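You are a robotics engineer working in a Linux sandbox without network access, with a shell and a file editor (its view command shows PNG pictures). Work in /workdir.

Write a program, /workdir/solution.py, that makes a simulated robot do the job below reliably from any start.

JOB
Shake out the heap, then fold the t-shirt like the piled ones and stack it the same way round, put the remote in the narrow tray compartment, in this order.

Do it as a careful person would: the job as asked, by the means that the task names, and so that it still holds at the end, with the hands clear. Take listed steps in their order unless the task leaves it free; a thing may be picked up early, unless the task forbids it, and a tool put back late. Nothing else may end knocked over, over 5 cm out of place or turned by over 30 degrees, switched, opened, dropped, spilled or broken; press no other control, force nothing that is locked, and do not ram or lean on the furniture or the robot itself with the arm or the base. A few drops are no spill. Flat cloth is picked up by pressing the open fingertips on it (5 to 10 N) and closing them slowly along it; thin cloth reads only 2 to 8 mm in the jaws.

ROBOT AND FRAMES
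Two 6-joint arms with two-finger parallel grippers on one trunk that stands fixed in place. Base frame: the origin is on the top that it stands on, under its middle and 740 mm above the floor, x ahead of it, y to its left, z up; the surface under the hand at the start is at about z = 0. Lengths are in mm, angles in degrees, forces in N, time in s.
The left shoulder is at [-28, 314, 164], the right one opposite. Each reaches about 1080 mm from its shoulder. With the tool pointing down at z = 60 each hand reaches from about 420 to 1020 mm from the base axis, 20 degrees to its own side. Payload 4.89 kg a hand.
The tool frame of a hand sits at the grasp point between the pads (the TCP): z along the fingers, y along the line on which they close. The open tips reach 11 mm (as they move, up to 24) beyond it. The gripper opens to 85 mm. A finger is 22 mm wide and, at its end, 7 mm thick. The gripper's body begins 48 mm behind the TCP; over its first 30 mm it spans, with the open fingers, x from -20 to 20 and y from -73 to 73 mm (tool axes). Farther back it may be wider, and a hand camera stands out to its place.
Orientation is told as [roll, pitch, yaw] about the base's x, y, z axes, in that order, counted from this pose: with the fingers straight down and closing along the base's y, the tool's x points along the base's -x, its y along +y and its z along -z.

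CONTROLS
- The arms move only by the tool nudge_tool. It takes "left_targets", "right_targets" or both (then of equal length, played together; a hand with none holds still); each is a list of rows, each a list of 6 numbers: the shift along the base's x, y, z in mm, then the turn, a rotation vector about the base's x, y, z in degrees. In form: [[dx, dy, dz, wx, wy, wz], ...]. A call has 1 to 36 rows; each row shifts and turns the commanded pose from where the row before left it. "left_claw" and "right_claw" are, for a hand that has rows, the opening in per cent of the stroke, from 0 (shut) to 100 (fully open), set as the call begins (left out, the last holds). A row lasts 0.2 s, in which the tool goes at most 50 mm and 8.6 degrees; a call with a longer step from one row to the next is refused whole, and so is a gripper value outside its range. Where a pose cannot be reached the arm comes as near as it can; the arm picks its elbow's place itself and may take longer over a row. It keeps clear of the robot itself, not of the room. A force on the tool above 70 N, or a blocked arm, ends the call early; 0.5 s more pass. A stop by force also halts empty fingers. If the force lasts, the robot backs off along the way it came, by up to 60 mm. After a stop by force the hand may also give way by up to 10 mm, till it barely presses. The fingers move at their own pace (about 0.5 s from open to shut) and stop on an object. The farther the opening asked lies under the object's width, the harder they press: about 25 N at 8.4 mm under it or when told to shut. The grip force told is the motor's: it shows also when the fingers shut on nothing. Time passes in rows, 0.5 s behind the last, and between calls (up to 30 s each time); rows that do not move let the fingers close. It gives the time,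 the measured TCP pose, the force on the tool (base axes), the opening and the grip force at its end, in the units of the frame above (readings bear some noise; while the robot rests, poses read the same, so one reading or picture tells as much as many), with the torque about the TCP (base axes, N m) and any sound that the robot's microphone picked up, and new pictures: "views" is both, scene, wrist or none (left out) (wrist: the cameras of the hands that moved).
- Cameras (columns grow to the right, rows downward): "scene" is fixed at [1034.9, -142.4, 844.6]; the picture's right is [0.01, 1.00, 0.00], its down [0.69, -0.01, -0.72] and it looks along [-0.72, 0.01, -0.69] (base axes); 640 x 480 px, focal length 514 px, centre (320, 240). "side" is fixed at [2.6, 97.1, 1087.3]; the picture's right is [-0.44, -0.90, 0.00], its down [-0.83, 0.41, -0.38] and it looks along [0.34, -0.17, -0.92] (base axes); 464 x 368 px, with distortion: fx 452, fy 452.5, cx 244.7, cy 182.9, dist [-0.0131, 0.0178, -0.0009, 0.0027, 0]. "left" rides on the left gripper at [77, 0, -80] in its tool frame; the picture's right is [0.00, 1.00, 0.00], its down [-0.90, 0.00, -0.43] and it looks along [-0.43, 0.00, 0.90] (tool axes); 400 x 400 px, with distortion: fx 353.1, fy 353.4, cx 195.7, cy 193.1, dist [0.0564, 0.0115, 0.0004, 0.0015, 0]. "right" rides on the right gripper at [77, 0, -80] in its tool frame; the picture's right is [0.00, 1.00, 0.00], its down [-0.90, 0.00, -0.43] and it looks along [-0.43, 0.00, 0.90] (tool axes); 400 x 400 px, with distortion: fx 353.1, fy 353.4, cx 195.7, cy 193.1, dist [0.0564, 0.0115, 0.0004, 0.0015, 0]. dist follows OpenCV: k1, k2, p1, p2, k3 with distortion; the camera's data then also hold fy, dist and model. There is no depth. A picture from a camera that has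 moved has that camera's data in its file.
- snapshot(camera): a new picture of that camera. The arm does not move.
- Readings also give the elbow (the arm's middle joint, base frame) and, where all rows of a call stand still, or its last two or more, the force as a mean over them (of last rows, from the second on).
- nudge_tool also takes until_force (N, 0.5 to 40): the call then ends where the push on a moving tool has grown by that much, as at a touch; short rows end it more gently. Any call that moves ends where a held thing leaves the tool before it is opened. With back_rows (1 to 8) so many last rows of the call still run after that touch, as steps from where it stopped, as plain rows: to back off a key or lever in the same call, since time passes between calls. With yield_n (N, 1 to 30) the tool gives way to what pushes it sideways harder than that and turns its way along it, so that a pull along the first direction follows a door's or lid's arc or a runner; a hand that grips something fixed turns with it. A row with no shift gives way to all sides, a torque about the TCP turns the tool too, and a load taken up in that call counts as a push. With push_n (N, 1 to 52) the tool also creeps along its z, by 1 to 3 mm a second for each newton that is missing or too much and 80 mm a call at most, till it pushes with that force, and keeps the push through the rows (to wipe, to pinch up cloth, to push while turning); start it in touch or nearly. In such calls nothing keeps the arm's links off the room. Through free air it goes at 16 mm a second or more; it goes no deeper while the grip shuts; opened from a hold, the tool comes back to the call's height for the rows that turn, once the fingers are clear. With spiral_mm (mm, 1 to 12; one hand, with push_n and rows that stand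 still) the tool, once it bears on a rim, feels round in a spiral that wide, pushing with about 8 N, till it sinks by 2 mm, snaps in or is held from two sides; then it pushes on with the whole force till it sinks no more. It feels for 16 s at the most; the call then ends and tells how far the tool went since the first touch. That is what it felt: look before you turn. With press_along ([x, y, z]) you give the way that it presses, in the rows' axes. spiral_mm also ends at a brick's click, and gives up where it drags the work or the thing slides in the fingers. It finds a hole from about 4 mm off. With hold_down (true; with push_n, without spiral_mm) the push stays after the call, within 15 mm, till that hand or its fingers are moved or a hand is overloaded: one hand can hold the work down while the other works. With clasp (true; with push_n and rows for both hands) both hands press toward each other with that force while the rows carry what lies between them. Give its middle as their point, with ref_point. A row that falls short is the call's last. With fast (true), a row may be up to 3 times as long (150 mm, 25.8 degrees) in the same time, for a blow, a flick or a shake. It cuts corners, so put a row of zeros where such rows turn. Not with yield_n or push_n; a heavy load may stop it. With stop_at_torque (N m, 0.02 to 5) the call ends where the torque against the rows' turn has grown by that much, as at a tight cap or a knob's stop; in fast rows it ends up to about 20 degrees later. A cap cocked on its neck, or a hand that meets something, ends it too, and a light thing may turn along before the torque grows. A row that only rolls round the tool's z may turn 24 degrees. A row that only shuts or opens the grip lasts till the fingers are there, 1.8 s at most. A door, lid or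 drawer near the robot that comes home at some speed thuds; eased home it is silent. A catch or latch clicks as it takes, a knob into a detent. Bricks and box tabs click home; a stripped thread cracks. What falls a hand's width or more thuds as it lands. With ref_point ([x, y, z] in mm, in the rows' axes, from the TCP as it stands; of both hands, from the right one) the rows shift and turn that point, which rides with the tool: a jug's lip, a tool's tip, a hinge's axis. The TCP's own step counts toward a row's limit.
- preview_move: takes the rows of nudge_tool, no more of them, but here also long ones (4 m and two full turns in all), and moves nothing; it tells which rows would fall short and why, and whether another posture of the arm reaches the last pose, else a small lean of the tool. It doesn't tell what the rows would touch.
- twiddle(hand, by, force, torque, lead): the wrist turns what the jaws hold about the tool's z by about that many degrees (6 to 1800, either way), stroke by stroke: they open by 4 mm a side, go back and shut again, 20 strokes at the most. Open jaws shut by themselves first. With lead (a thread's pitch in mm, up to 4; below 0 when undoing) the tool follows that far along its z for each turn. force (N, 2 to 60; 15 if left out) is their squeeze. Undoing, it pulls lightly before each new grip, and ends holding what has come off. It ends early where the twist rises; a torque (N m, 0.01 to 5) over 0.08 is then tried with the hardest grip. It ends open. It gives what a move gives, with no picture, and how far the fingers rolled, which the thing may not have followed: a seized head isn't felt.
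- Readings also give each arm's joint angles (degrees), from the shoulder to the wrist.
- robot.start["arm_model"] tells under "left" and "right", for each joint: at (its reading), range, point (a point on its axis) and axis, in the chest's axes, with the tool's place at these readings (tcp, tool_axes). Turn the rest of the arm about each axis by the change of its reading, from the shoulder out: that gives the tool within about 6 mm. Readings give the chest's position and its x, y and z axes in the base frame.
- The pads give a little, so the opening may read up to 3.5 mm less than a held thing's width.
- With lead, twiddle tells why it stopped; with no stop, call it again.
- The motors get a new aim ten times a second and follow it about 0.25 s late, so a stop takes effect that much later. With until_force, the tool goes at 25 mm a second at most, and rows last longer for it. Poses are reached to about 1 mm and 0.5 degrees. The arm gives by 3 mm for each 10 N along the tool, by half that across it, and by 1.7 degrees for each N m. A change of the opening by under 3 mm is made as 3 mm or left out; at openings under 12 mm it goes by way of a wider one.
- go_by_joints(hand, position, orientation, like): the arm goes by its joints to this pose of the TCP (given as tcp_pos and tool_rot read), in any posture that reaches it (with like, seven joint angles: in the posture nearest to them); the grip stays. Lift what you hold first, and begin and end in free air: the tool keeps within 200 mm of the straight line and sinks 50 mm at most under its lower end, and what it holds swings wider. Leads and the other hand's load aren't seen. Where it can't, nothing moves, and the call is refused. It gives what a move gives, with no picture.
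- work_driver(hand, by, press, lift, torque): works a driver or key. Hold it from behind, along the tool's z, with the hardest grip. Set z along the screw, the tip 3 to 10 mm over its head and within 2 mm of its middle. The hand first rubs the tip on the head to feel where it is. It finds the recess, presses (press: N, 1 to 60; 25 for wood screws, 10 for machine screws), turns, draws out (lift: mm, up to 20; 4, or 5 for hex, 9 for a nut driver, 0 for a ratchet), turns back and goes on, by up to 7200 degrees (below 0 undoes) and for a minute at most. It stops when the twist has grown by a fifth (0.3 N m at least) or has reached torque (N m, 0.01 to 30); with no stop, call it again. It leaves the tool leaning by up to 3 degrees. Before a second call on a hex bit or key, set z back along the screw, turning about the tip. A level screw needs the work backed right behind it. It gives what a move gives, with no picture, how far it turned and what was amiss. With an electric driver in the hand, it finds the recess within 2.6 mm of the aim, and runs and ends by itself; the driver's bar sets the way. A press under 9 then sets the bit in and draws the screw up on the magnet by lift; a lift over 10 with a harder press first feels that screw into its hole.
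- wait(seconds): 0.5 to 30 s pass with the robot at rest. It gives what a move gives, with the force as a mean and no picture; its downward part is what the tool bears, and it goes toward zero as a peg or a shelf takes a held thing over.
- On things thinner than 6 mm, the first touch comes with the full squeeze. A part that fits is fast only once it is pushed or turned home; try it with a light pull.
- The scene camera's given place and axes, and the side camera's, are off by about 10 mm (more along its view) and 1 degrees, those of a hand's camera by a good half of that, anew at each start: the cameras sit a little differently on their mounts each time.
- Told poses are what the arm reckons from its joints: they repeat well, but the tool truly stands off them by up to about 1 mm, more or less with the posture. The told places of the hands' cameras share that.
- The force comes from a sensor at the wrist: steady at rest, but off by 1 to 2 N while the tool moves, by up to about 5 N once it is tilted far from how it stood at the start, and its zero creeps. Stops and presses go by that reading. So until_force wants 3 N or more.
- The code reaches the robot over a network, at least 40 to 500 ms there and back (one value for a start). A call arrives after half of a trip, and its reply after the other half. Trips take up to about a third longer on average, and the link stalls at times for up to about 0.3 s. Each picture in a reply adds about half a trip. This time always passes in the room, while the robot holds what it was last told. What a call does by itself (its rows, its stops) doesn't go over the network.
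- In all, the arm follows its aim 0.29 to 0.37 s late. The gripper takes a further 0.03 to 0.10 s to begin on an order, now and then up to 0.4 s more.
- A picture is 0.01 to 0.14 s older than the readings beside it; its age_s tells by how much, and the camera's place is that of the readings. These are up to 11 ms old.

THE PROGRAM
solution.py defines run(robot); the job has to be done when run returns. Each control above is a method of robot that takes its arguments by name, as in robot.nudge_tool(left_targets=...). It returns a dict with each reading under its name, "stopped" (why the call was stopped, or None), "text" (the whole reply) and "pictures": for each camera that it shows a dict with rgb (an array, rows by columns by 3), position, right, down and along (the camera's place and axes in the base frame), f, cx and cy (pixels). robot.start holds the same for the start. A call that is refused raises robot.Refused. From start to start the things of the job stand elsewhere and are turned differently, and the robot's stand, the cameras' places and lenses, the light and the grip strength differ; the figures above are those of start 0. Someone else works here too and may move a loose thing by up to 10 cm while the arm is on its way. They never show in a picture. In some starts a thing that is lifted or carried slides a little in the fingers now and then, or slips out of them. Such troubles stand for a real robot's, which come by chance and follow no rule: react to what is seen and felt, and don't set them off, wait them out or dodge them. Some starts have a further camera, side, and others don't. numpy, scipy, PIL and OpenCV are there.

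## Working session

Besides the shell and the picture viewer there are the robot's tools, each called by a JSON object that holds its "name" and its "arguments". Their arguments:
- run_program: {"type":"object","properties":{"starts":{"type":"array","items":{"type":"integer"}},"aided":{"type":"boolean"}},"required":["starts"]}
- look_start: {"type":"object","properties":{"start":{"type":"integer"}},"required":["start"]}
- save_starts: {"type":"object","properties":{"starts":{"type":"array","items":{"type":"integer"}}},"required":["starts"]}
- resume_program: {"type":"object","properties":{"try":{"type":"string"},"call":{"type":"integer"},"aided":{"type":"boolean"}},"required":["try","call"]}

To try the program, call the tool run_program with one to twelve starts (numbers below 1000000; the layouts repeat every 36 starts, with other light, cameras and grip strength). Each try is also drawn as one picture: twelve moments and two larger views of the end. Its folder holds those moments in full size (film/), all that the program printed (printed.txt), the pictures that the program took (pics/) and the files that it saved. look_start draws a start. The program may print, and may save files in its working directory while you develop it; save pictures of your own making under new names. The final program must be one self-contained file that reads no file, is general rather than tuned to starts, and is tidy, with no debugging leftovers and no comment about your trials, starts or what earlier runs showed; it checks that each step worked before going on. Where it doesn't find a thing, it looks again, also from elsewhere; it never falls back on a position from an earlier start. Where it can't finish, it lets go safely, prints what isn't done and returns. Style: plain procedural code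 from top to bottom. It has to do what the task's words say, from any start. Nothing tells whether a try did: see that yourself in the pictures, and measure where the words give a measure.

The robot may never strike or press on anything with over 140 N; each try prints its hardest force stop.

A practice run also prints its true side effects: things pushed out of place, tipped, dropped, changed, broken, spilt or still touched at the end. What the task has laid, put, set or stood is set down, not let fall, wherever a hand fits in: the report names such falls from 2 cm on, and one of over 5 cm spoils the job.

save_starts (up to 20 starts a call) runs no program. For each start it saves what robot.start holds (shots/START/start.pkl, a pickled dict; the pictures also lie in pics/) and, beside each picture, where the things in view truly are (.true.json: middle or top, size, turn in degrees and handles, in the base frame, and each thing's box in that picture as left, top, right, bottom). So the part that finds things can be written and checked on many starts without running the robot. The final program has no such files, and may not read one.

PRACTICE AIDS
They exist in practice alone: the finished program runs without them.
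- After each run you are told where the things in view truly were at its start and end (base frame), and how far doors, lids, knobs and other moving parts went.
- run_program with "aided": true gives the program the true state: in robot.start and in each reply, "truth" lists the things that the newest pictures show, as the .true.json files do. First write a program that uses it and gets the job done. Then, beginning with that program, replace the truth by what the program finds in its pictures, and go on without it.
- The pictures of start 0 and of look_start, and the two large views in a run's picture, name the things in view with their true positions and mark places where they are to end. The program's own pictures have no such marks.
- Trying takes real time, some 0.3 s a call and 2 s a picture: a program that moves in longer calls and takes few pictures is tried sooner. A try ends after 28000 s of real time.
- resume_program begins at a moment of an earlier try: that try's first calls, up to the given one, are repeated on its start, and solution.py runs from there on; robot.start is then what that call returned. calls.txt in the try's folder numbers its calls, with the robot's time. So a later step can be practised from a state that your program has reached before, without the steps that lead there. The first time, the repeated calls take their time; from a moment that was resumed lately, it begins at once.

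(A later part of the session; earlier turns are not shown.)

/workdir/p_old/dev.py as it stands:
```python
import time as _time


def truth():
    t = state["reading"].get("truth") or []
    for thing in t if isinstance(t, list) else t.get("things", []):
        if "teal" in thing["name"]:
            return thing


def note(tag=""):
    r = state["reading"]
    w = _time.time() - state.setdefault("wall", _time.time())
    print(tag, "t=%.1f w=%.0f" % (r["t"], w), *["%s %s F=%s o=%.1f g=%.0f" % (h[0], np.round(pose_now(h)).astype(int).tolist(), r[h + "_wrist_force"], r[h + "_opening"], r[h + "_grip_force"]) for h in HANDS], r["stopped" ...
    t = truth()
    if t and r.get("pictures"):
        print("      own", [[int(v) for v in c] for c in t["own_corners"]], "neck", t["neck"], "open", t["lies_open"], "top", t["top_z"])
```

```bash
cd /workdir && cat p/60_shirt.py
```

```text
# ---------------------------------------------------------------- shaking the shirt out

MOST_HOLDS = 18
LAY_Y = -172.0
LAY_END = {"hem": (170.0, 0.0), "hem and sleeve": (200.0, -20.0), "sleeve and hem": (200.0, 20.0),
           "corners": (200.0, 0.0), "ends": (225.0, 0.0)}


def free_strip():
    """The y at which the remote ends and the y at which the tray begins."""
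    return box_corners(state["remote"], REMOTE_SIZE)[:, 1].max(), box_corners(state["tray"], TRAY_SIZE)[:, 1].min()


def lay_line():
    """The y along which the middle of the shirt is laid."""
    return min(LAY_Y, free_strip()[1] - SPAN / 2 - 18)


def trail_down():
    """Lays the shirt that hangs from the right hand out in a line across the table."""
    yaw = pose_now("right")[3]
    end = (330, min(20, free_strip()[1] - 50))
    move({"right": [pose_at((275, -500), 490, yaw), pose_at((290, -290), 250, yaw), pose_at(end, 12, yaw)]})
    release(["right"])


def lift_and_trail(shirt):
    """Takes the shirt up by its outermost tip, shakes it and trails it out."""
    cells = pinchable(shirt)
    middle = shirt["cells"].mean(0)
    best = np.inf, None
    for angle in range(0, 360, 30):
        spot = corner_spot(cells, cells @ heading(angle))
        for turn in (0, -40, 40, 90):
            spots = {"right": (spot, bearing(spot - middle) + turn, 20.0)}
            cost = 2 * pinch_poses(spots)[1] + abs(turn) / 6 - np.linalg.norm(spot - middle) + 0.3 * spot[1]
            if cost < best[0]:
                best = cost, spots
    if not pinch(best[1]):
        return
    here = pose_now("right")
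    move({"right": [pose_at((here[:2] + middle) / 2, 220, here[3]), pose_at((400, -250), 520, here[3])]})
    state["last hold"] = None
    shake(["right"])
    trail_down()


def choose_hold(shirt):
    """The two-handed hold that promises most and suits the arms, or None."""
    best = 130, None
    for left, right, kind, more in possible_holds(shirt):
        angle = 90 + wrapped(bearing(left - right) - 90)
        if abs(angle - 90) < 125 and np.linalg.norm(left - right) > 230:
            spots = {"left": (left, angle, angle - 90), "right": (right, angle, angle - 90)}
            cost = pinch_poses(spots)[1] + 20 * more + ((angle - 90) / 70) ** 2
            if cost < best[0]:
                best = cost, (spots, kind)
    return best[1]


def shake_and_lay(spots, kind):
    """Takes the shirt up in both hands, shakes it, and draws it flat over the table's front edge."""
    if not pinch(spots):
        return
    middle, angle, width, _ = hold_now()
    high = free_strip()[1]
    end_x, shift = LAY_END[kind]
    y = min(lay_line() + shift, high - width / 2 - 45)
    aloft = np.array([450, y])
    carry([(0.8 * middle + 0.2 * aloft, 180, angle + (90 - angle) * 0.1),
           (0.3 * middle + 0.7 * aloft, 430, angle + (90 - angle) * 0.55), (aloft, 450, 90)], width - 12)
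    pull_taut(50 if kind == "hem" else min(150, 560 - width))
    shake(HANDS)
    y = min(y, high - hold_now()[2] / 2 - 35)
    carry([((x, y), z, 90) for x, z in ((600, 405), (560, 305), (end_x + 200, 146), (end_x + 55, 22), (end_x, 7))])
    release(HANDS, 30.0, (-10, 0))
    state["last hold"] = kind


def shake_out():
    """Works the shirt open until it lies flat and face down. Gives the last look at it and its frame."""
    state["last hold"] = None
    kinds = []
    while state["holds left"] > 0:
        shirt = look_at_shirt()
        if free_strip()[0] > lay_line() - SPAN / 2 - 12:
            park_remote()
            shirt = look_at_shirt()
        frame = ready_to_fold(shirt, max(0, kinds.count("hem") - 1)) if state["last hold"] == "hem" else None
        if frame is not None:
            return shirt, frame
        state["holds left"] -= 1
        hold = choose_hold(shirt)
        if hold is None or kinds[-3:] + [hold[1]] == ["corners"] * 4:
            kinds.append("tip")
            lift_and_trail(shirt)
        else:
            kinds.append(hold[1])
            shake_and_lay(*hold)
    raise Setback("the shirt would not lie flat")


# ---------------------------------------------------------------- folding and stacking

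def swing_over(ends, height):
    """Takes each hand on an arc to its end pose; height is the arc's height as a part of its radius."""
    ways = {}
    for hand, end in ends.items():
        here = pose_now(hand)
        radius = np.linalg.norm((end - here)[:2]) / 2
        ways[hand] = [pose_at(here[:2] + (end - here)[:2] * (1 - np.cos(angle)) / 2,
                              here[2] + (end - here)[2] * angle / np.pi + max(40, height * radius) * np.sin(angle), here[3])
                      for angle in np.radians([45, 80, 115, 150])] + [end]
    move(ways, step=36)
    check_hold(ends)


def fold_side(shirt, frame, side, sides_left):
    """Folds one side of the shirt, with its sleeve, over onto its back."""
    for attempt in range(3):
        if attempt:
            shirt = look_at_shirt()
            frame, _ = fit_body(shirt, frame, sides_left)
        cells = pinchable(shirt)
        spots = hem_spot(cells, frame, side), sleeve_spot(cells, frame, side)
        choices = [{"left": (spots[k], frame[2] + 90), "right": (spots[1 - k], frame[2] + 90)} for k in (0, 1)]
        choice = min(choices, key=lambda each: pinch_poses(each)[1])
        if pinch(choice):
            break
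    else:
        raise Setback("the side of the shirt could not be pinched")
    ends = {}
    for hand in HANDS:
        here = pose_now(hand)
        u, v = local(here[:2], frame)
        crease = state["fold size"][1] / 2 + np.interp(u, (10, 330), (-9, 4))
        ends[hand] = pose_at(placed((u, 2 * side * crease - v), frame), 11, here[3])
    swing_over(ends, 0.8)
    release(HANDS, 22.0, -side * 30 * heading(frame[2] + 90))


def strip_frame(shirt, frame):
    """The frame of the folded shirt, from its two long edges, with its origin at the collar's tips."""
    for _ in range(2):
        u, v = local(shirt["cells"], frame).T
        marks = np.linspace(u.min() + 45, u.max() - 55, 8)
        middles = [np.ptp(v[np.abs(u - mark) < 8]) / 2 + v[np.abs(u - mark) < 8].min() for mark in marks]
        slope, offset = np.polyfit(marks - u.max(), middles, 1)
        frame = np.r_[placed((u.max(), offset), frame), frame[2] + np.degrees(np.arctan(slope))]
    return frame


def end_spots(shirt, frame, inset):
    """Two places to pinch at the end opposite the collar, so far inside that end."""
    u, v = local(shirt["cells"], frame).T
    spots = {}
    for hand in HANDS:
        aside = SIDE[hand] * (np.max(SIDE[hand] * v[u < u.min() + 60]) - 24)
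        spots[hand] = placed((u[np.abs(v - aside) < 8].min() + inset, aside), frame)
    return spots


def pinch_end(frame, inset, width, z):
    """Pinches the folded shirt at the end opposite its collar. Gives its frame."""
    for _ in range(3):
        shirt = look_at_shirt(z)
        frame = strip_frame(shirt, frame)
        if np.ptp(local(shirt["outline"], frame)[:, 1]) > state["fold size"][1] + 45:
            raise Setback("a side of the shirt did not stay folded")
        spots = end_spots(shirt, frame, inset)
        if pinch({hand: (spots[hand], frame[2], frame[2] - SIDE[hand] * 90) for hand in HANDS}, width):
            return frame
    raise Setback("the end of the shirt could not be pinched")


def fold_across(frame):
    """Folds the hem end of the strip over toward the collar."""
    frame = pinch_end(frame, 13, PINCH_OPENING, 10.0)
    ends = {}
    for hand in HANDS:
        here = pose_now(hand)
        u, v = local(here[:2], frame)
        lean = placed((35, SIDE[hand] * 20), frame) - frame[:2]
        ends[hand] = pose_at(placed((-2 * (state["fold size"][0] + 10) - u, v), frame), 36, here[3], lean)
    swing_over(ends, 0.8)
    release(HANDS, 22.0, 40 * heading(frame[2]))
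    return frame


def stack(frame):
    """Lifts the folded shirt by its fold and lays it on the pile, collar first, so that it turns face up."""
    state["pile"], state["pile size"], state["print"] = find_tray()
    pile = state["pile"]
    frame = pinch_end(frame, 14, 46.0, 12.0)
    middle, angle, width, _ = hold_now()
    ahead = heading(frame[2])
    across_pile = pile[2] + 90 + wrapped(angle - frame[2] - 90)
    carry([(middle + 50 * ahead, 126, angle), (middle + 130 * ahead, 226, angle), (middle + 130 * ahead + (0, 30), 280, angle),
           (placed((20, -120), pile), 290, across_pile), (placed((-112, 0), pile), 276, across_pile)], width + 4)
    end = state["fold size"][0] / 2 - 26
    carry([(placed((u, 0), pile), z, across_pile) for u, z in ((-88, 221), (-8, 156), (end - 26, 91), (end, 56))], step=36)
    release(HANDS, 30.0, 8 * heading(pile[2]))


def fold_and_stack(shirt, frame):
    fold_side(shirt, frame, 1, (1, -1))
    shirt = look_at_shirt()
    frame, _ = fit_body(shirt, frame, (-1,))
    fold_side(shirt, frame, -1, (-1,))
    stack(fold_across(frame))
```

```bash
cd /workdir && cat p/70_remote.py p/80_run.py p/dev.py
```

```text
# ---------------------------------------------------------------- the remote

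def find_remote():
    """Looks for the remote, then closer at it. Gives its frame."""
    cells, _ = search("right", remote_in, "remote", state["remote"][:2] + (30, 0) if "remote" in state else None)
    closer = remote_in(take_picture("right", cells.mean(0) + (10, 0), 390))
    state["remote"] = box_around(cells if closer is None else closer)[0]
    return state["remote"]


def holds_remote():
    return state["shut"]["right"] and abs(opening("right") - REMOTE_SIZE[1]) < 7


def set_remote_down():
    here = pose_now("right")
    press_down({"right": pose_at(here, 3, here[3], here[4:])}, 4.0)
    rest(["right"], {"right": REMOTE_SIZE[1] + 7})
    move({"right": [shifted(pose_now("right"), z=130)]})


def move_remote(goal):
    """Grips the remote by its sides, carries it low to the frame goal, and sets it down."""
    remote = find_remote()
    yaw = goal[2] + wrapped(remote[2] - goal[2], 180)
    grip = pose_at(remote, 10 + 4 * (beyond_box(remote[:2], state["tray"], TRAY_SIZE) < 0), yaw, (0, 0))
    travel({"right": shifted(grip, z=40)}, {"right": 62.0})
    press_down({"right": grip}, 6.0)
    rest(["right"], {"right": 0.0}, rows=2)
    if not holds_remote():
        release(["right"], 62.0)
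        return
    before = placed((-min(190, np.linalg.norm((goal - remote)[:2]) / 2), 0), goal)
    move({"right": [shifted(grip, z=36)] + [pose_at(xy, 46, goal[2], (0, 0)) for xy in (before, goal)]}, step=36)
    if not holds_remote():
        raise Setback("the remote slipped out of the hand")
    set_remote_down()


def park_remote():
    """Makes room for the shirt."""
    move_remote(np.array([430.0, -570.0, 90.0]))
    find_remote()


def remote_in_place():
    cells = remote_in(take_picture("left", state["compartment"][:2], 420))
    if cells is None:
        return False
    state["remote"] = box_around(cells)[0]
    return beyond_box(box_corners(state["remote"], REMOTE_SIZE), state["compartment"], COMPARTMENT_SIZE).max() < 3


def put_remote_away():
    for _ in range(4):
        find_tray()
        compartment = state["compartment"]
        goal = compartment[:2] + 4 * unit(compartment[:2] - state["tray"][:2])
        move_remote(np.r_[goal, (compartment[2] + 90) % 180])
        if remote_in_place():
            return
    raise Setback("the remote would not go into its compartment")


# ---------------------------------------------------------------- the job

def let_go():
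    """Lays down whatever the hands hold and takes them clear."""
    try:
        holding = [hand for hand in HANDS if holds(hand)]
        if holds_remote():
            set_remote_down()
        elif any(pose_now(hand)[2] > 70 for hand in holding):
            poses = {hand: pose_now(hand) for hand in holding}
            if len(holding) == 1:
                other = HANDS[holding[0] == "left"]
                travel({other: PARKED[other]})
            shift = (340, -170) - np.mean([pose[:2] for pose in poses.values()], axis=0)
            move({hand: [pose_at(pose[:2] + shift, z, pose[3]) for z in (max(pose[2], 300), 30)] for hand, pose in poses.items()})
    except Setback as setback:
        print("Could not lay the load down first:", setback)
    rest(HANDS, {hand: max(30.0, opening(hand) + 7) for hand in HANDS})
    play({hand: np.linspace(pose_now(hand), shifted(pose_now(hand), z=60 * (pose_now(hand)[2] < 200)), 3)[1:] for hand in HANDS})


def prepare():
    for hand in HANDS:
        calibrate(hand)
    find_remote()
    state["pile"], state["pile size"], state["print"] = find_tray()
    state["fold size"] = np.array([224.0, 188.0])


def do_shirt():
    fold_and_stack(*shake_out())


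def run(robot):
    state.update({"robot": robot, "reading": robot.start, "shut": dict.fromkeys(HANDS, False), "holds left": MOST_HOLDS,
                  "mount": {hand: np.zeros(6) for hand in HANDS}})
    steps = [(prepare, "finding the things"), (do_shirt, "folding and stacking the shirt"),
             (put_remote_away, "putting the remote in the tray")]
    setbacks = 0
    while steps and setbacks < 8:
        try:
            steps[0][0]()
            steps.pop(0)
        except (Setback, robot.Refused) as setback:
            print("Setback in %s: %s" % (steps[0][1], setback))
            setbacks += 1
            let_go()
    try:
        travel(PARKED)
    except (Setback, robot.Refused) as setback:
        print("The hands stay where they are:", setback)
    print("Not done: " + ", ".join(name for _, name in steps) if steps else "Done.")


# ==== development logging
import sys as _sys, time as _time, pickle as _pickle, traceback as _tb
_wall = _time.time()
_n = [0]
MOST_HOLDS = 10
_print = print
_log = open("log.txt", "w")


def print(*a, **k):
    _print(*a, file=_log, flush=True, **k)
    if str(a[0]).startswith(("Setback", "Done", "Not done", "Could", "The hands", "RESULT")):
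        _print(*a, **k)


def _truth(name="teal"):
    t = state["reading"].get("truth") or []
    return [x for x in (t if isinstance(t, list) else t.get("things", [])) if name in x["name"]]


def _r(a):
    return np.round(np.asarray(a, float), 0).astype(int).tolist()


def _note(tag):
    r = state["reading"]
    print("  %-14s c=%d t=%.0f w=%.0f" % (tag, _n[0], r["t"], _time.time() - _wall), *["%s %s F=%s o=%.1f g=%.0f" % (h[0], _r(pose_now(h)), _r(r[h + "_wrist_force"]), r[h + "_opening"], r[h + "_grip_force"]) for h in HANDS], (r.get("stopped") or "")[:40], sep=" | ")


def _wrap(name, after=None, before=None):
    inner = globals()[name]

    def outer(*a, **k):
        if before:
            before(*a, **k)
        out = inner(*a, **k)
        if after:
            after(out, *a, **k)
        return out
    globals()[name] = outer


def _after_look(shirt, *a):
    k = state["looks"] = state.get("looks", 0) + 1
    t = _truth()
    _note("LOOK %d" % k)
    if t:
        print("      own", _r(t[0]["own_corners"]), "neck", _r(t[0]["neck"]), "open", t[0]["lies_open"], "top", t[0]["top_z"])
    print("      area %d print %d" % (len(shirt["cells"]) * 4, shirt["print"]))
    _pickle.dump({"picture": state["last picture"], "truth": t, "call": _n[0], "t": state["reading"]["t"], "state": {k: v for k, v in state.items() if k not in ("robot", "reading", "last picture")}}, open("look%02d.pkl" % k, "wb"))


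def _after_tray(out):
    k = state["trays"] = state.get("trays", 0) + 1
    print("   TRAY c=%d pile" % _n[0], np.round(out[0], 1), np.round(out[1]), "print", np.round(out[2]), "tray", np.round(state["tray"], 1), "comp", np.round(state["compartment"], 1))
    print("      true", [(x["name"][:6], x.get("centre", x.get("top")), x.get("yaw")) for n in ("folded", "tray") for x in _truth(n)], [(x["centre"], x["corners"], x["neck"]) for x in _truth() if x["centre"][1] > 120])
    _pickle.dump({"picture": state["last picture"], "truth": _truth(""), "state": {k: v for k, v in state.items() if k not in ("robot", "reading", "last picture")}}, open("tray%02d.pkl" % k, "wb"))


def _count(robot):
    class Counted:
        Refused = robot.Refused
        start = robot.start

        def nudge_tool(self, **k):
            _n[0] += 1
            return robot.nudge_tool(**k)

        def snapshot(self, **k):
            _n[0] += 1
            return robot.snapshot(**k)
    return Counted()


_wrap("take_picture", lambda p, *a, **k: state.__setitem__("last picture", p))
_wrap("look_at_shirt", _after_look)
_wrap("find_tray", _after_tray)
_wrap("find_remote", lambda out: print("   REMOTE", np.round(out, 1), [(x["centre"], x["yaw"]) for x in _truth("remote")]))
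_wrap("least_squares", lambda fit, f, *a, **k: print("      calib n=%d max %.1f" % (len(k["args"][0]), np.abs(fit.fun).max()), np.round(fit.fun[:-6] * 0.7, 1)) if f is landmark_misfits else None)
_wrap("calibrate", lambda out, hand: (print("   MOUNT", hand, np.round(state["mount"][hand], 2)), _note("calibrated")))
_wrap("pinch", lambda ok, spots, *a: _note("pinch %s" % ok))
_wrap("pull_taut", lambda out, most: _note("taut %.0f" % hold_now()[2]), lambda most: _note("slack %.0f" % hold_now()[2]))
_wrap("release", None, lambda *a, **k: _note("release"))
_wrap("find_hem", lambda out, s: state.__setitem__("hem", (np.round(out[0]), round(float(out[1]), 2))))
_wrap("fit_body", lambda out, *a: print("      body", np.round(out[0], 1), "misfit %.1f" % out[1]))
_wrap("choose_hold", lambda out, s: print("      hem", state["hem"], "HOLD", out and (out[1], _r(out[0]["left"][0]), _r(out[0]["right"][0]))))
_wrap("fold_side", None, lambda s, f, side, *a: print("   FOLD SIDE", side))
_wrap("strip_frame", lambda f, s, *a: print("      strip", np.round(f, 1), "size", np.round(np.ptp(local(s["cells"], f), axis=0))))
_wrap("set_remote_down", None, lambda: _note("remote down"))
_wrap("let_go", None, lambda: (_note("let go"), print("      " + " < ".join(f.name for f in _tb.extract_tb(_sys.exc_info()[2])[::-1] if f.name != "outer"))))
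_run = run


def run(robot):
    _run(_count(robot))
    _note("end")
```

```bash
cd /workdir && cat /tmp/k.py; echo ------; cat tools/sh.py; echo ------; cat tools/looks.py; echo -----; cat tools/exp.py; echo -----; cat p/e11.py; echo ----; cat tools/zoom.py; ls runs/013_start0
```

```text
import sys,re; sys.path.insert(0,'/workdir/tools')
from sh import *
L=S['local']
for s,k in ((0,7),(1,6),(2,6),(3,7),(5,7),(7,4),(8,8)):
    P=[shirt_of('runs/013_start%d/look%02d.pkl'%(s,k+i)) for i in range(3)]
    fr,_=S['fit_body'](P[0][0],S['find_hem'](P[0][0])[0]); fr=S['find_collar'](P[0][0],fr)
    o=[s]
    for i,sides in enumerate(((),(1,),(1,-1))):
        if i: fr=S['along_creases'](P[i][0],fr,sides)
        o+=[round(fr[2]),'neck',np.round(L(np.array(P[i][1]['truth'][0]['neck'][:2]),fr)),[np.round(S['edge_line'](P[i][0],fr,q)).tolist() for q in sides],'|']
    print(*o)
------
import sys, pickle, numpy as np
sys.path.insert(0,'/workdir/tools')
from looks import *
def shirt_of(f,z=4):
    d=pickle.load(open(f,'rb')); S['state'].update(d['state'])
    S['take_picture']=lambda *a,**k:d['picture']
    return S['look_at_shirt'](z),d
if __name__=='__main__':
  for f in ['4/look08','4/look06','4/look07','6/look04','7/look03','7/look04','8/look05','9/look08']:
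    sh,d=shirt_of('runs/013_start'+f+'.pkl'); t=d['truth'][0]; o=np.array(t['own_corners'])[:,:2]; n=np.array(t['neck'][:2])
    fr,l=S['find_hem'](sh)
    print(f,np.round(fr),round(l,2),'own',np.round(S['local'](o,fr)).tolist(),'neck',np.round(S['local'](n,fr)))
    c=cv2.findContours(sh['patch'].astype(np.uint8),cv2.RETR_EXTERNAL,cv2.CHAIN_APPROX_NONE)[0][0]
    p=cv2.approxPolyDP(c,2.2,True)[:,0]
    print('    ',np.round(S['local'](S['GRID'][p[:,1],p[:,0]],fr)).astype(int).tolist())
------
# looks.py out w run_dirs... : one row of rectified looks per run
import sys, pickle, glob, numpy as np, cv2
sys.path.insert(0,'/workdir/tools')
from mont import mont
src=''.join(open(f).read() for f in sorted(glob.glob('/workdir/p/[1-8]0_*.py')))
S={}; exec(src,S)
def rect(d,z=4,x0=60,x1=620,y0=-520,y1=160,s=1.0):
    S['state'].update(d['state'])
    g=np.stack(np.meshgrid(np.arange(x0,x1,s),np.arange(y0,y1,s),indexing='ij'),-1)
    im=np.nan_to_num(S['colours_at'](d['picture'],g,z))
    im=(255*(np.clip(im,0,255)/255)**0.75).astype(np.uint8)[...,::-1].copy()
    P=lambda p:(int((p[1]-y0)/s),int((p[0]-x0)/s))
    for t in d['truth'][:1]:
        if 'own_corners' in t:
            for i,c in enumerate(t['own_corners']): cv2.circle(im,P(c),7,[(0,0,255),(0,160,255),(255,0,255),(255,0,0)][i],-1)
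            cv2.circle(im,P(t['neck']),7,(0,255,255),-1)
    return im
if __name__=='__main__':
    out,w,cols=sys.argv[1],int(sys.argv[2]),int(sys.argv[3])
    ims=[];lab=[]
    for r in sys.argv[4:]:
        fs=sorted(glob.glob(r+'/look*.pkl')) if not r.endswith('.pkl') else [r]
        for f in fs:
            ims.append(rect(pickle.load(open(f,'rb'))));lab.append(f.split('runs/')[-1].replace('_start','s').replace('/look',' L').replace('.pkl',''))
        if not r.endswith('.pkl'):
            while len(ims)%cols: ims.append(np.zeros_like(ims[0]));lab.append('')
    mont(ims,out,cols,w,lab)
-----
# exp.py experiment.py pkl... : solution.py = parts + dev + saved states + experiment
import sys, pickle, glob, re, os, numpy as np
src=''.join(open(f).read() for f in sorted(glob.glob('/workdir/p/[1-8]0_*.py')))+open('/workdir/p/dev.py').read()
st={}
for f in sys.argv[2:]:
    d=pickle.load(open(f,'rb')); k=int(f[-6:-4])
    t=d.get('t') or float(re.search(r'LOOK %d +c=\d+ t=(\d+)'%k,open(os.path.dirname(f)+'/printed.txt').read()).group(1))
    s={k:v for k,v in d['state'].items() if k not in ('hem','looks','trays')}; s['name']=f.split('runs/')[-1]
    st[t]=s; print(f,'call',d['call'],'t',t)
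src+='\nfrom numpy import array\n_STATES = '+repr(st)+'''
def _restore(robot):
    t = min(_STATES, key=lambda t: abs(t - robot.start["t"]))
    state.update(_STATES[t], robot=_count(robot), reading=robot.start)
    print("RESULT resumed", state["name"], robot.start["t"], _time.strftime("%H:%M:%S"))
'''+open(sys.argv[1]).read()
open('/workdir/solution.py','w').write(src)
-----

def hem_variant(shirt, inset, side_inset, turn, away, twist=0.0):
    frame, _ = find_hem(shirt)
    cells = pinchable(shirt)
    u, v = local(cells, frame).T
    ends = [hem_spot(cells, frame, s) for s in (1, -1)]
    spots = {}
    for hand, e in zip(HANDS, sorted(ends, key=lambda p: -p[1])):
        eu, ev = local(e, frame)
        spot = placed((eu - 10.6 + inset, ev + np.sign(ev) * (10.6 - side_inset)), frame)
        angle = wrapped(frame[2] - 180) + 90 - SIDE[hand] * turn
        spots[hand] = (spot, angle, angle - 90)
    if not pinch(spots):
        return
    middle, angle, width, _ = hold_now()
    aloft = np.array([470, -172.])
    carry([(0.8 * middle + 0.2 * aloft, 180, angle + (90 - angle) * 0.1),
           (0.3 * middle + 0.7 * aloft, 430, angle + (90 - angle) * 0.55), (aloft, 450, 90)], width - 12)
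    if twist:
        move({h: [pose_at(pose_now(h), 450, pose_now(h)[3] + SIDE[h] * twist)] for h in HANDS})
    pull_taut(50)
    shake(HANDS)
    end_x = 185
    carry([((x, -172), z, 90) for x, z in ((600, 405), (560, 305), (end_x + 200, 146), (end_x + 55, 22), (end_x, 7))])
    rest(HANDS, views="scene")
    release(HANDS, 30.0, (-away, 0))


def run(robot):
    _restore(robot)
    shirt = look_at_shirt()
    V = {"013_start7": (3, 12, 0, 20), "013_start2": (8, 11, 90, 35)}[state["name"][:10]]
    hem_variant(shirt, *V)
    look_at_shirt()
    print("RESULT", V, _time.strftime("%H:%M:%S"))
----
import sys, pickle, glob, numpy as np, cv2
sys.path.insert(0,'/workdir/tools')
from looks import *
out,w,cols,z,x0,x1,y0,y1=sys.argv[1],*map(int,sys.argv[2:9])
ims=[];lab=[]
for f in sys.argv[9:]:
    d=pickle.load(open(f,'rb')); im=rect(d,z,x0,x1,y0,y1,0.7)
    for x in range(-100,700,50): cv2.line(im,(0,int((x-x0)/.7)),(12,int((x-x0)/.7)),(0,0,255),2)
    for y in range(-700,500,50): cv2.line(im,(int((y-y0)/.7),im.shape[0]-(24 if y==0 else 12)),(int((y-y0)/.7),im.shape[0]),(0,0,255),2)
    ims.append(im); lab.append(f.split('runs/')[-1].replace('_start','s').replace('/look',' L').replace('.pkl','')+' top %s'%(d['truth'][0]['top_z'] if d['truth'] else '?'))
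mont(ims,out,cols,w,lab)
calls.txt
film
film.png
look01.pkl
look02.pkl
look03.pkl
look04.pkl
look05.pkl
look06.pkl
look07.pkl
look08.pkl
look09.pkl
look10.pkl
pics
printed.txt
solution.py
tray01.pkl
tray02.pkl
tray03.pkl
```

```bash
cd /workdir && cat runs/013_start0/log.txt 2>/dev/null | head -100 || true; echo; head -c 7000 runs/013_start0/printed.txt
```

```text
      calib n=6 max 2.7 [-0.  -0.1  0.2  0.6  0.  -0.7 -0.1  0.4  0.1 -0.3 -0.2  0.1]
   MOUNT left [ -0.21   1.94 -10.96  -0.35   0.14   0.03]
  calibrated     c=14 t=29 w=39 | l [379, 267, 273, 0, 25, 0] F=[0, -1, -1] o=85.1 g=0 | r [450, -479, 300, 40, 0, 0] F=[-1, 0, 0] o=85.1 g=0 | 
      calib n=5 max 0.8 [-0.1  0.2 -0.  -0.2  0.  -0.3 -0.3  0.3  0.3  0. ]
   MOUNT right [-1.59 -2.96  1.77 -0.38  0.32  0.17]
  calibrated     c=28 t=57 w=76 | l [451, 470, 280, -20, 0, 0] F=[0, 0, 0] o=85.1 g=0 | r [483, -532, 273, 0, 25, 0] F=[-1, -1, -1] o=85.1 g=0 | 
   REMOTE [ 448.3 -530.1   69.1] [([447.0, -530.0, 13.0], 69.0)]
   TRAY c=34 pile [306.7 270.6  -1.7] [227. 186.] print [347. 268.] tray [338.6 266.6  -3.2] comp [473.4 259.   -3.2]
      true [('narrow', [474.0, 258.0, 4.0], 87.0)] []
  LOOK 1         c=36 t=70 w=97 | l [450, 470, 280, -20, 0, 0] F=[0, 0, 0] o=85.1 g=0 | r [451, -165, 458, 0, 25, 0] F=[-1, -1, -1] o=85.1 g=0 | 
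      own [[436, -189, 2], [359, -208, 1], [303, -106, 1], [408, -278, 1]] neck [261, -177, 2] open 0.2 top 108.0
      area 28968 print 0
      hem (array([ 344., -116., -124.]), 0.58) HOLD None
  pinch True     c=39 t=77 w=140 | l [450, 470, 280, -20, 0, 0] F=[0, 0, 0] o=85.1 g=0 | r [417, -286, 5, 39, 0, 0] F=[1, 0, 6] o=2.1 g=24 | 
  release        c=42 t=90 w=281 | l [450, 470, 280, -20, 0, 0] F=[0, 0, 0] o=85.1 g=0 | r [331, 20, 12, 39, 13, 0] F=[-1, 0, 0] o=2.1 g=24 | 
  LOOK 2         c=46 t=98 w=321 | l [450, 470, 280, -20, 0, 0] F=[0, 0, 0] o=85.1 g=0 | r [451, -165, 458, 0, 25, 0] F=[-1, -1, -2] o=85.1 g=0 | 
      own [[306, -222, 34], [321, -360, 3], [272, -372, 18], [336, 6, 23]] neck [248, -185, 23] open 0.39 top 40.0
      area 56184 print 0
      hem (array([ 392., -132., -168.]), 0.81) HOLD None
  pinch True     c=49 t=105 w=355 | l [450, 470, 280, -20, 0, 0] F=[0, 0, 0] o=85.1 g=0 | r [259, -362, 6, -14, 23, -6] F=[0, 0, 2] o=2.9 g=25 | 
  release        c=52 t=118 w=473 | l [450, 470, 280, -20, 0, 0] F=[0, 0, 0] o=85.1 g=0 | r [329, 20, 12, -14, 13, 0] F=[-1, 0, 0] o=2.9 g=25 | 
  LOOK 3         c=56 t=125 w=495 | l [450, 470, 280, -20, 0, 0] F=[1, 0, 0] o=85.1 g=0 | r [450, -165, 457, 0, 25, 0] F=[-1, 0, -2] o=85.1 g=0 | 
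      own [[305, -454, 12], [318, -319, 25], [349, 17, 21], [357, -433, 1]] neck [310, -212, 2] open 0.38 top 50.0
      area 55232 print 0
      hem (array([ 392., -280., -180.]), 0.8) HOLD ('ends', [334, 15], [305, -441])
  pinch True     c=60 t=134 w=559 | l [334, 15, 3, -4, 0, 0] F=[0, -1, 5] o=2.5 g=25 | r [300, -441, 5, -4, 12, -1] F=[0, 0, 2] o=2.5 g=24 | 
  slack 447      c=61 t=137 w=594 | l [470, 90, 448, 0, 0, 0] F=[0, -1, -1] o=2.5 g=25 | r [469, -357, 450, 0, 13, 0] F=[-1, 0, -1] o=2.5 g=25 | 
  taut 512       c=63 t=141 w=625 | l [470, 123, 449, 0, 0, 0] F=[0, -2, -1] o=2.5 g=24 | r [470, -390, 450, 0, 13, 0] F=[-1, 1, -1] o=2.5 g=24 | 
  release        c=65 t=149 w=701 | l [225, 104, 7, 1, 0, 0] F=[0, -2, 0] o=2.5 g=25 | r [225, -408, 9, 0, 32, 12] F=[2, 0, 6] o=2.5 g=25 | 
  LOOK 4         c=69 t=157 w=737 | l [450, 470, 280, -20, 0, 0] F=[0, 0, 0] o=29.6 g=0 | r [451, -165, 458, 0, 25, 0] F=[-1, -1, -2] o=85.1 g=0 | 
      own [[228, -418, 7], [383, -185, 1], [223, 104, 12], [515, -257, 7]] neck [435, -18, 3] open 0.7 top 24.0
      area 102644 print 0
      hem (array([ 472., -108., -160.]), 0.81) HOLD ('hem', [284, 68], [503, -261])
  pinch True     c=76 t=176 w=906 | l [284, 68, 2, 34, 0, 0] F=[0, -1, 3] o=2.5 g=21 | r [503, -260, 3, 34, 0, 0] F=[0, 1, 2] o=3.2 g=25 | 
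  slack 383      c=77 t=179 w=940 | l [469, 66, 449, 0, 0, -1] F=[0, -1, 0] o=2.5 g=20 | r [470, -317, 449, 0, 0, 0] F=[0, 0, -1] o=3.2 g=25 | 
  taut 415       c=79 t=182 w=967 | l [469, 82, 449, 0, 0, 0] F=[0, -1, -1] o=2.5 g=20 | r [470, -333, 450, 0, 0, 0] F=[0, 1, 0] o=3.2 g=25 | 
  release        c=81 t=190 w=1047 | l [180, 82, 7, 0, 0, 0] F=[1, -2, 0] o=2.5 g=20 | r [182, -332, 10, 0, 19, 34] F=[4, 1, 12] o=2.9 g=25 | 
  LOOK 5         c=85 t=198 w=1105 | l [451, 470, 280, -20, 0, 0] F=[0, 0, -1] o=30.4 g=0 | r [451, -165, 458, 0, 25, 0] F=[-1, -1, -2] o=85.1 g=0 | 
      own [[465, -298, 2], [494, 13, 13], [215, 126, 8], [190, -338, 17]] neck [249, -87, 11] open 0.74 top 23.0
      area 110368 print 1156
      hem (array([ 480., -136.,  176.]), 1.0) HOLD ('hem', [481, 6], [464, -281])
  pinch True     c=89 t=208 w=1159 | l [481, 5, 2, -3, 0, 0] F=[0, -2, 9] o=2.5 g=25 | r [464, -280, 2, -3, 0, 0] F=[0, 3, 2] o=3.2 g=25 | 
  slack 276      c=90 t=211 w=1189 | l [470, 12, 445, 0, 0, 0] F=[0, -1, -1] o=2.5 g=25 | r [470, -264, 448, 0, 0, 0] F=[0, 1, -1] o=3.2 g=25 | 
  taut 287       c=92 t=214 w=1212 | l [470, 18, 446, 0, 0, 0] F=[0, -2, 0] o=2.5 g=25 | r [470, -269, 449, 0, 0, 0] F=[0, 2, 0] o=3.2 g=25 | 
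  release        c=94 t=222 w=1286 | l [181, 18, 8, 0, 13, 0] F=[1, -2, 2] o=2.5 g=24 | r [181, -269, 10, 0, 32, 11] F=[3, 1, 8] o=3.2 g=25 | 
  LOOK 6         c=98 t=231 w=1333 | l [450, 469, 280, -20, 0, 0] F=[0, 0, -1] o=30.4 g=0 | r [451, -164, 458, 0, 25, 0] F=[0, 0, -2] o=85.1 g=0 | 
      own [[178, -280, 2], [193, 20, 17], [461, 29, 30], [471, -293, 12]] neck [546, -139, 3] open 0.82 top 30.0
      area 122296 print 0
      body [ 137.8 -110.9   -5.9] misfit 15.9
      hem (array([ 156., -128.,   -4.]), 0.97) HOLD ('hem', [171, 12], [159, -269])
  pinch True     c=102 t=241 w=1382 | l [166, 11, 6, -2, 12, 0] F=[0, -2, 5] o=3.6 g=25 | r [154, -270, 10, 12, 44, 10] F=[-1, 1, 1] o=3.6 g=25 | 
  slack 270      c=103 t=246 w=1423 | l [469, 9, 448, 0, 0, 0] F=[0, -1, -1] o=3.6 g=25 | r [470, -261, 449, 15, 13, 0] F=[0, 0, -1] o=3.6 g=26 | 
  taut 276       c=105 t=248 w=1443 | l [469, 12, 447, 0, 0, 0] F=[1, -1, -1] o=3.6 g=25 | r [470, -263, 449, 15, 13, 0] F=[0, 0, -1] o=3.6 g=25 | 
  release        c=107 t=256 w=1526 | l [179, 12, 7, 0, 13, 0] F=[1, -1, 0] o=3.2 g=25 | r [180, -263, 9, 15, 33, 11] F=[2, 0, 6] o=3.6 g=25 | 
  LOOK 7         c=111 t=265 w=1571 | l [450, 470, 281, -20, 0, 0] F=[0, 0, 0] o=30.4 g=0 | r [450, -164, 458, 0, 25, 0] F=[-1, 0, -2] o=85.1 g=0 | 
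      own [[202, -270, 26], [199, 20, 30], [481, 51, 23], [503, -271, 11]] neck [568, -114, -4] open 0.82 top 35.0
      area 124392 print 0
      body [ 162.9 -132.5    3. ] misfit 8.7
   FOLD SIDE 1
  pinch True     c=115 t=274 w=1622 | l [180, 12, 5, 3, 12, 1] F=[0, -2, 4] o=4.0 g=25 | r [489, 75, 3, 3, 0, 0] F=[0, -1, 11] o=2.9 g=25 | 
  release        c=116 t=277 w=1666 | l [186, -104, 11, 3, 13, 0] F=[0, 1, 5] o=4.0 g=25 | r [497, -109, 7, 3, 0, 0] F=[0, 1, 2] o=2.9 g=25 | 
  LOOK 8         c=120 t=285 w=1728 | l [450, 470, 279, -20, 0, 0] F=[0, 0, -1] o=22.0 g=0 | r [451, -165, 458, 0, 25, 0] F=[-1, -1, -2] o=85.1 g=0 | 
      own [[181, -254, 36], [215, -136, 18], [491, -127, 8], [499, -264, 11]] neck [566, -107, -3] open 0.64 top 36.0
      area 95508 print 0
      body [ 158.9 -105.1   -2.2] misfit 2.6
   FOLD SIDE -1
  pinch True     c=124 t=296 w=1790 | l [171, -246, 11, -182, 35, -1] F=[0, -1, 4] o=4.0 g=24 | r [492, -295, 4, 
```

```bash
cd /workdir && python3 tools/looks.py viz/a.png 1600 4 runs/013_start0/look0{7,8,9}.pkl runs/013_start0/look10.pkl runs/013_start2/look0{6,7,8,9}.pkl runs/013_start7/look0{4,5,6,7}.pkl runs/013_start1/look0{6,7,8,9}.pkl && cat tools/mont.py
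```

```text
import sys, numpy as np, cv2
def mont(files, out, cols=3, w=640, labels=None):
    ims=[]
    for i,f in enumerate(files):
        im=cv2.imread(f) if isinstance(f,str) else f
        if im is None: im=np.zeros((10,10,3),np.uint8)
        s=w/im.shape[1]; im=cv2.resize(im,None,fx=s,fy=s,interpolation=cv2.INTER_AREA if s<1 else cv2.INTER_CUBIC)
        t=labels[i] if labels else (f[-28:] if isinstance(f,str) else str(i))
        cv2.putText(im,t,(3,14),0,0.45,(0,0,0),3);cv2.putText(im,t,(3,14),0,0.45,(0,255,255),1)
        ims.append(im)
    h=max(i.shape[0] for i in ims); rows=(len(ims)+cols-1)//cols
    M=np.zeros((rows*h,cols*w,3),np.uint8)
    for k,im in enumerate(ims):
        M[k//cols*h:k//cols*h+im.shape[0],k%cols*w:k%cols*w+im.shape[1]]=im[:,:w]
    cv2.imwrite(out,M)
if __name__=='__main__':
    mont(sys.argv[4:],sys.argv[1],int(sys.argv[2]),int(sys.argv[3]))
```

View /workdir/viz/a.png

```text
read_image /workdir/viz/a.png failed: ret.returncode=1, ret.stderr=b'convert: the picture is 6400x5272 pixels; each side may be at most 4096\n'
```

```bash
cd /workdir && python3 tools/looks.py viz/a.png 400 4 runs/013_start0/look0{7,8,9}.pkl runs/013_start0/look10.pkl runs/013_start2/look0{6,7,8,9}.pkl runs/013_start7/look0{4,5,6,7}.pkl runs/013_start1/look0{6,7,8,9}.pkl
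```

```text
(no output)
```

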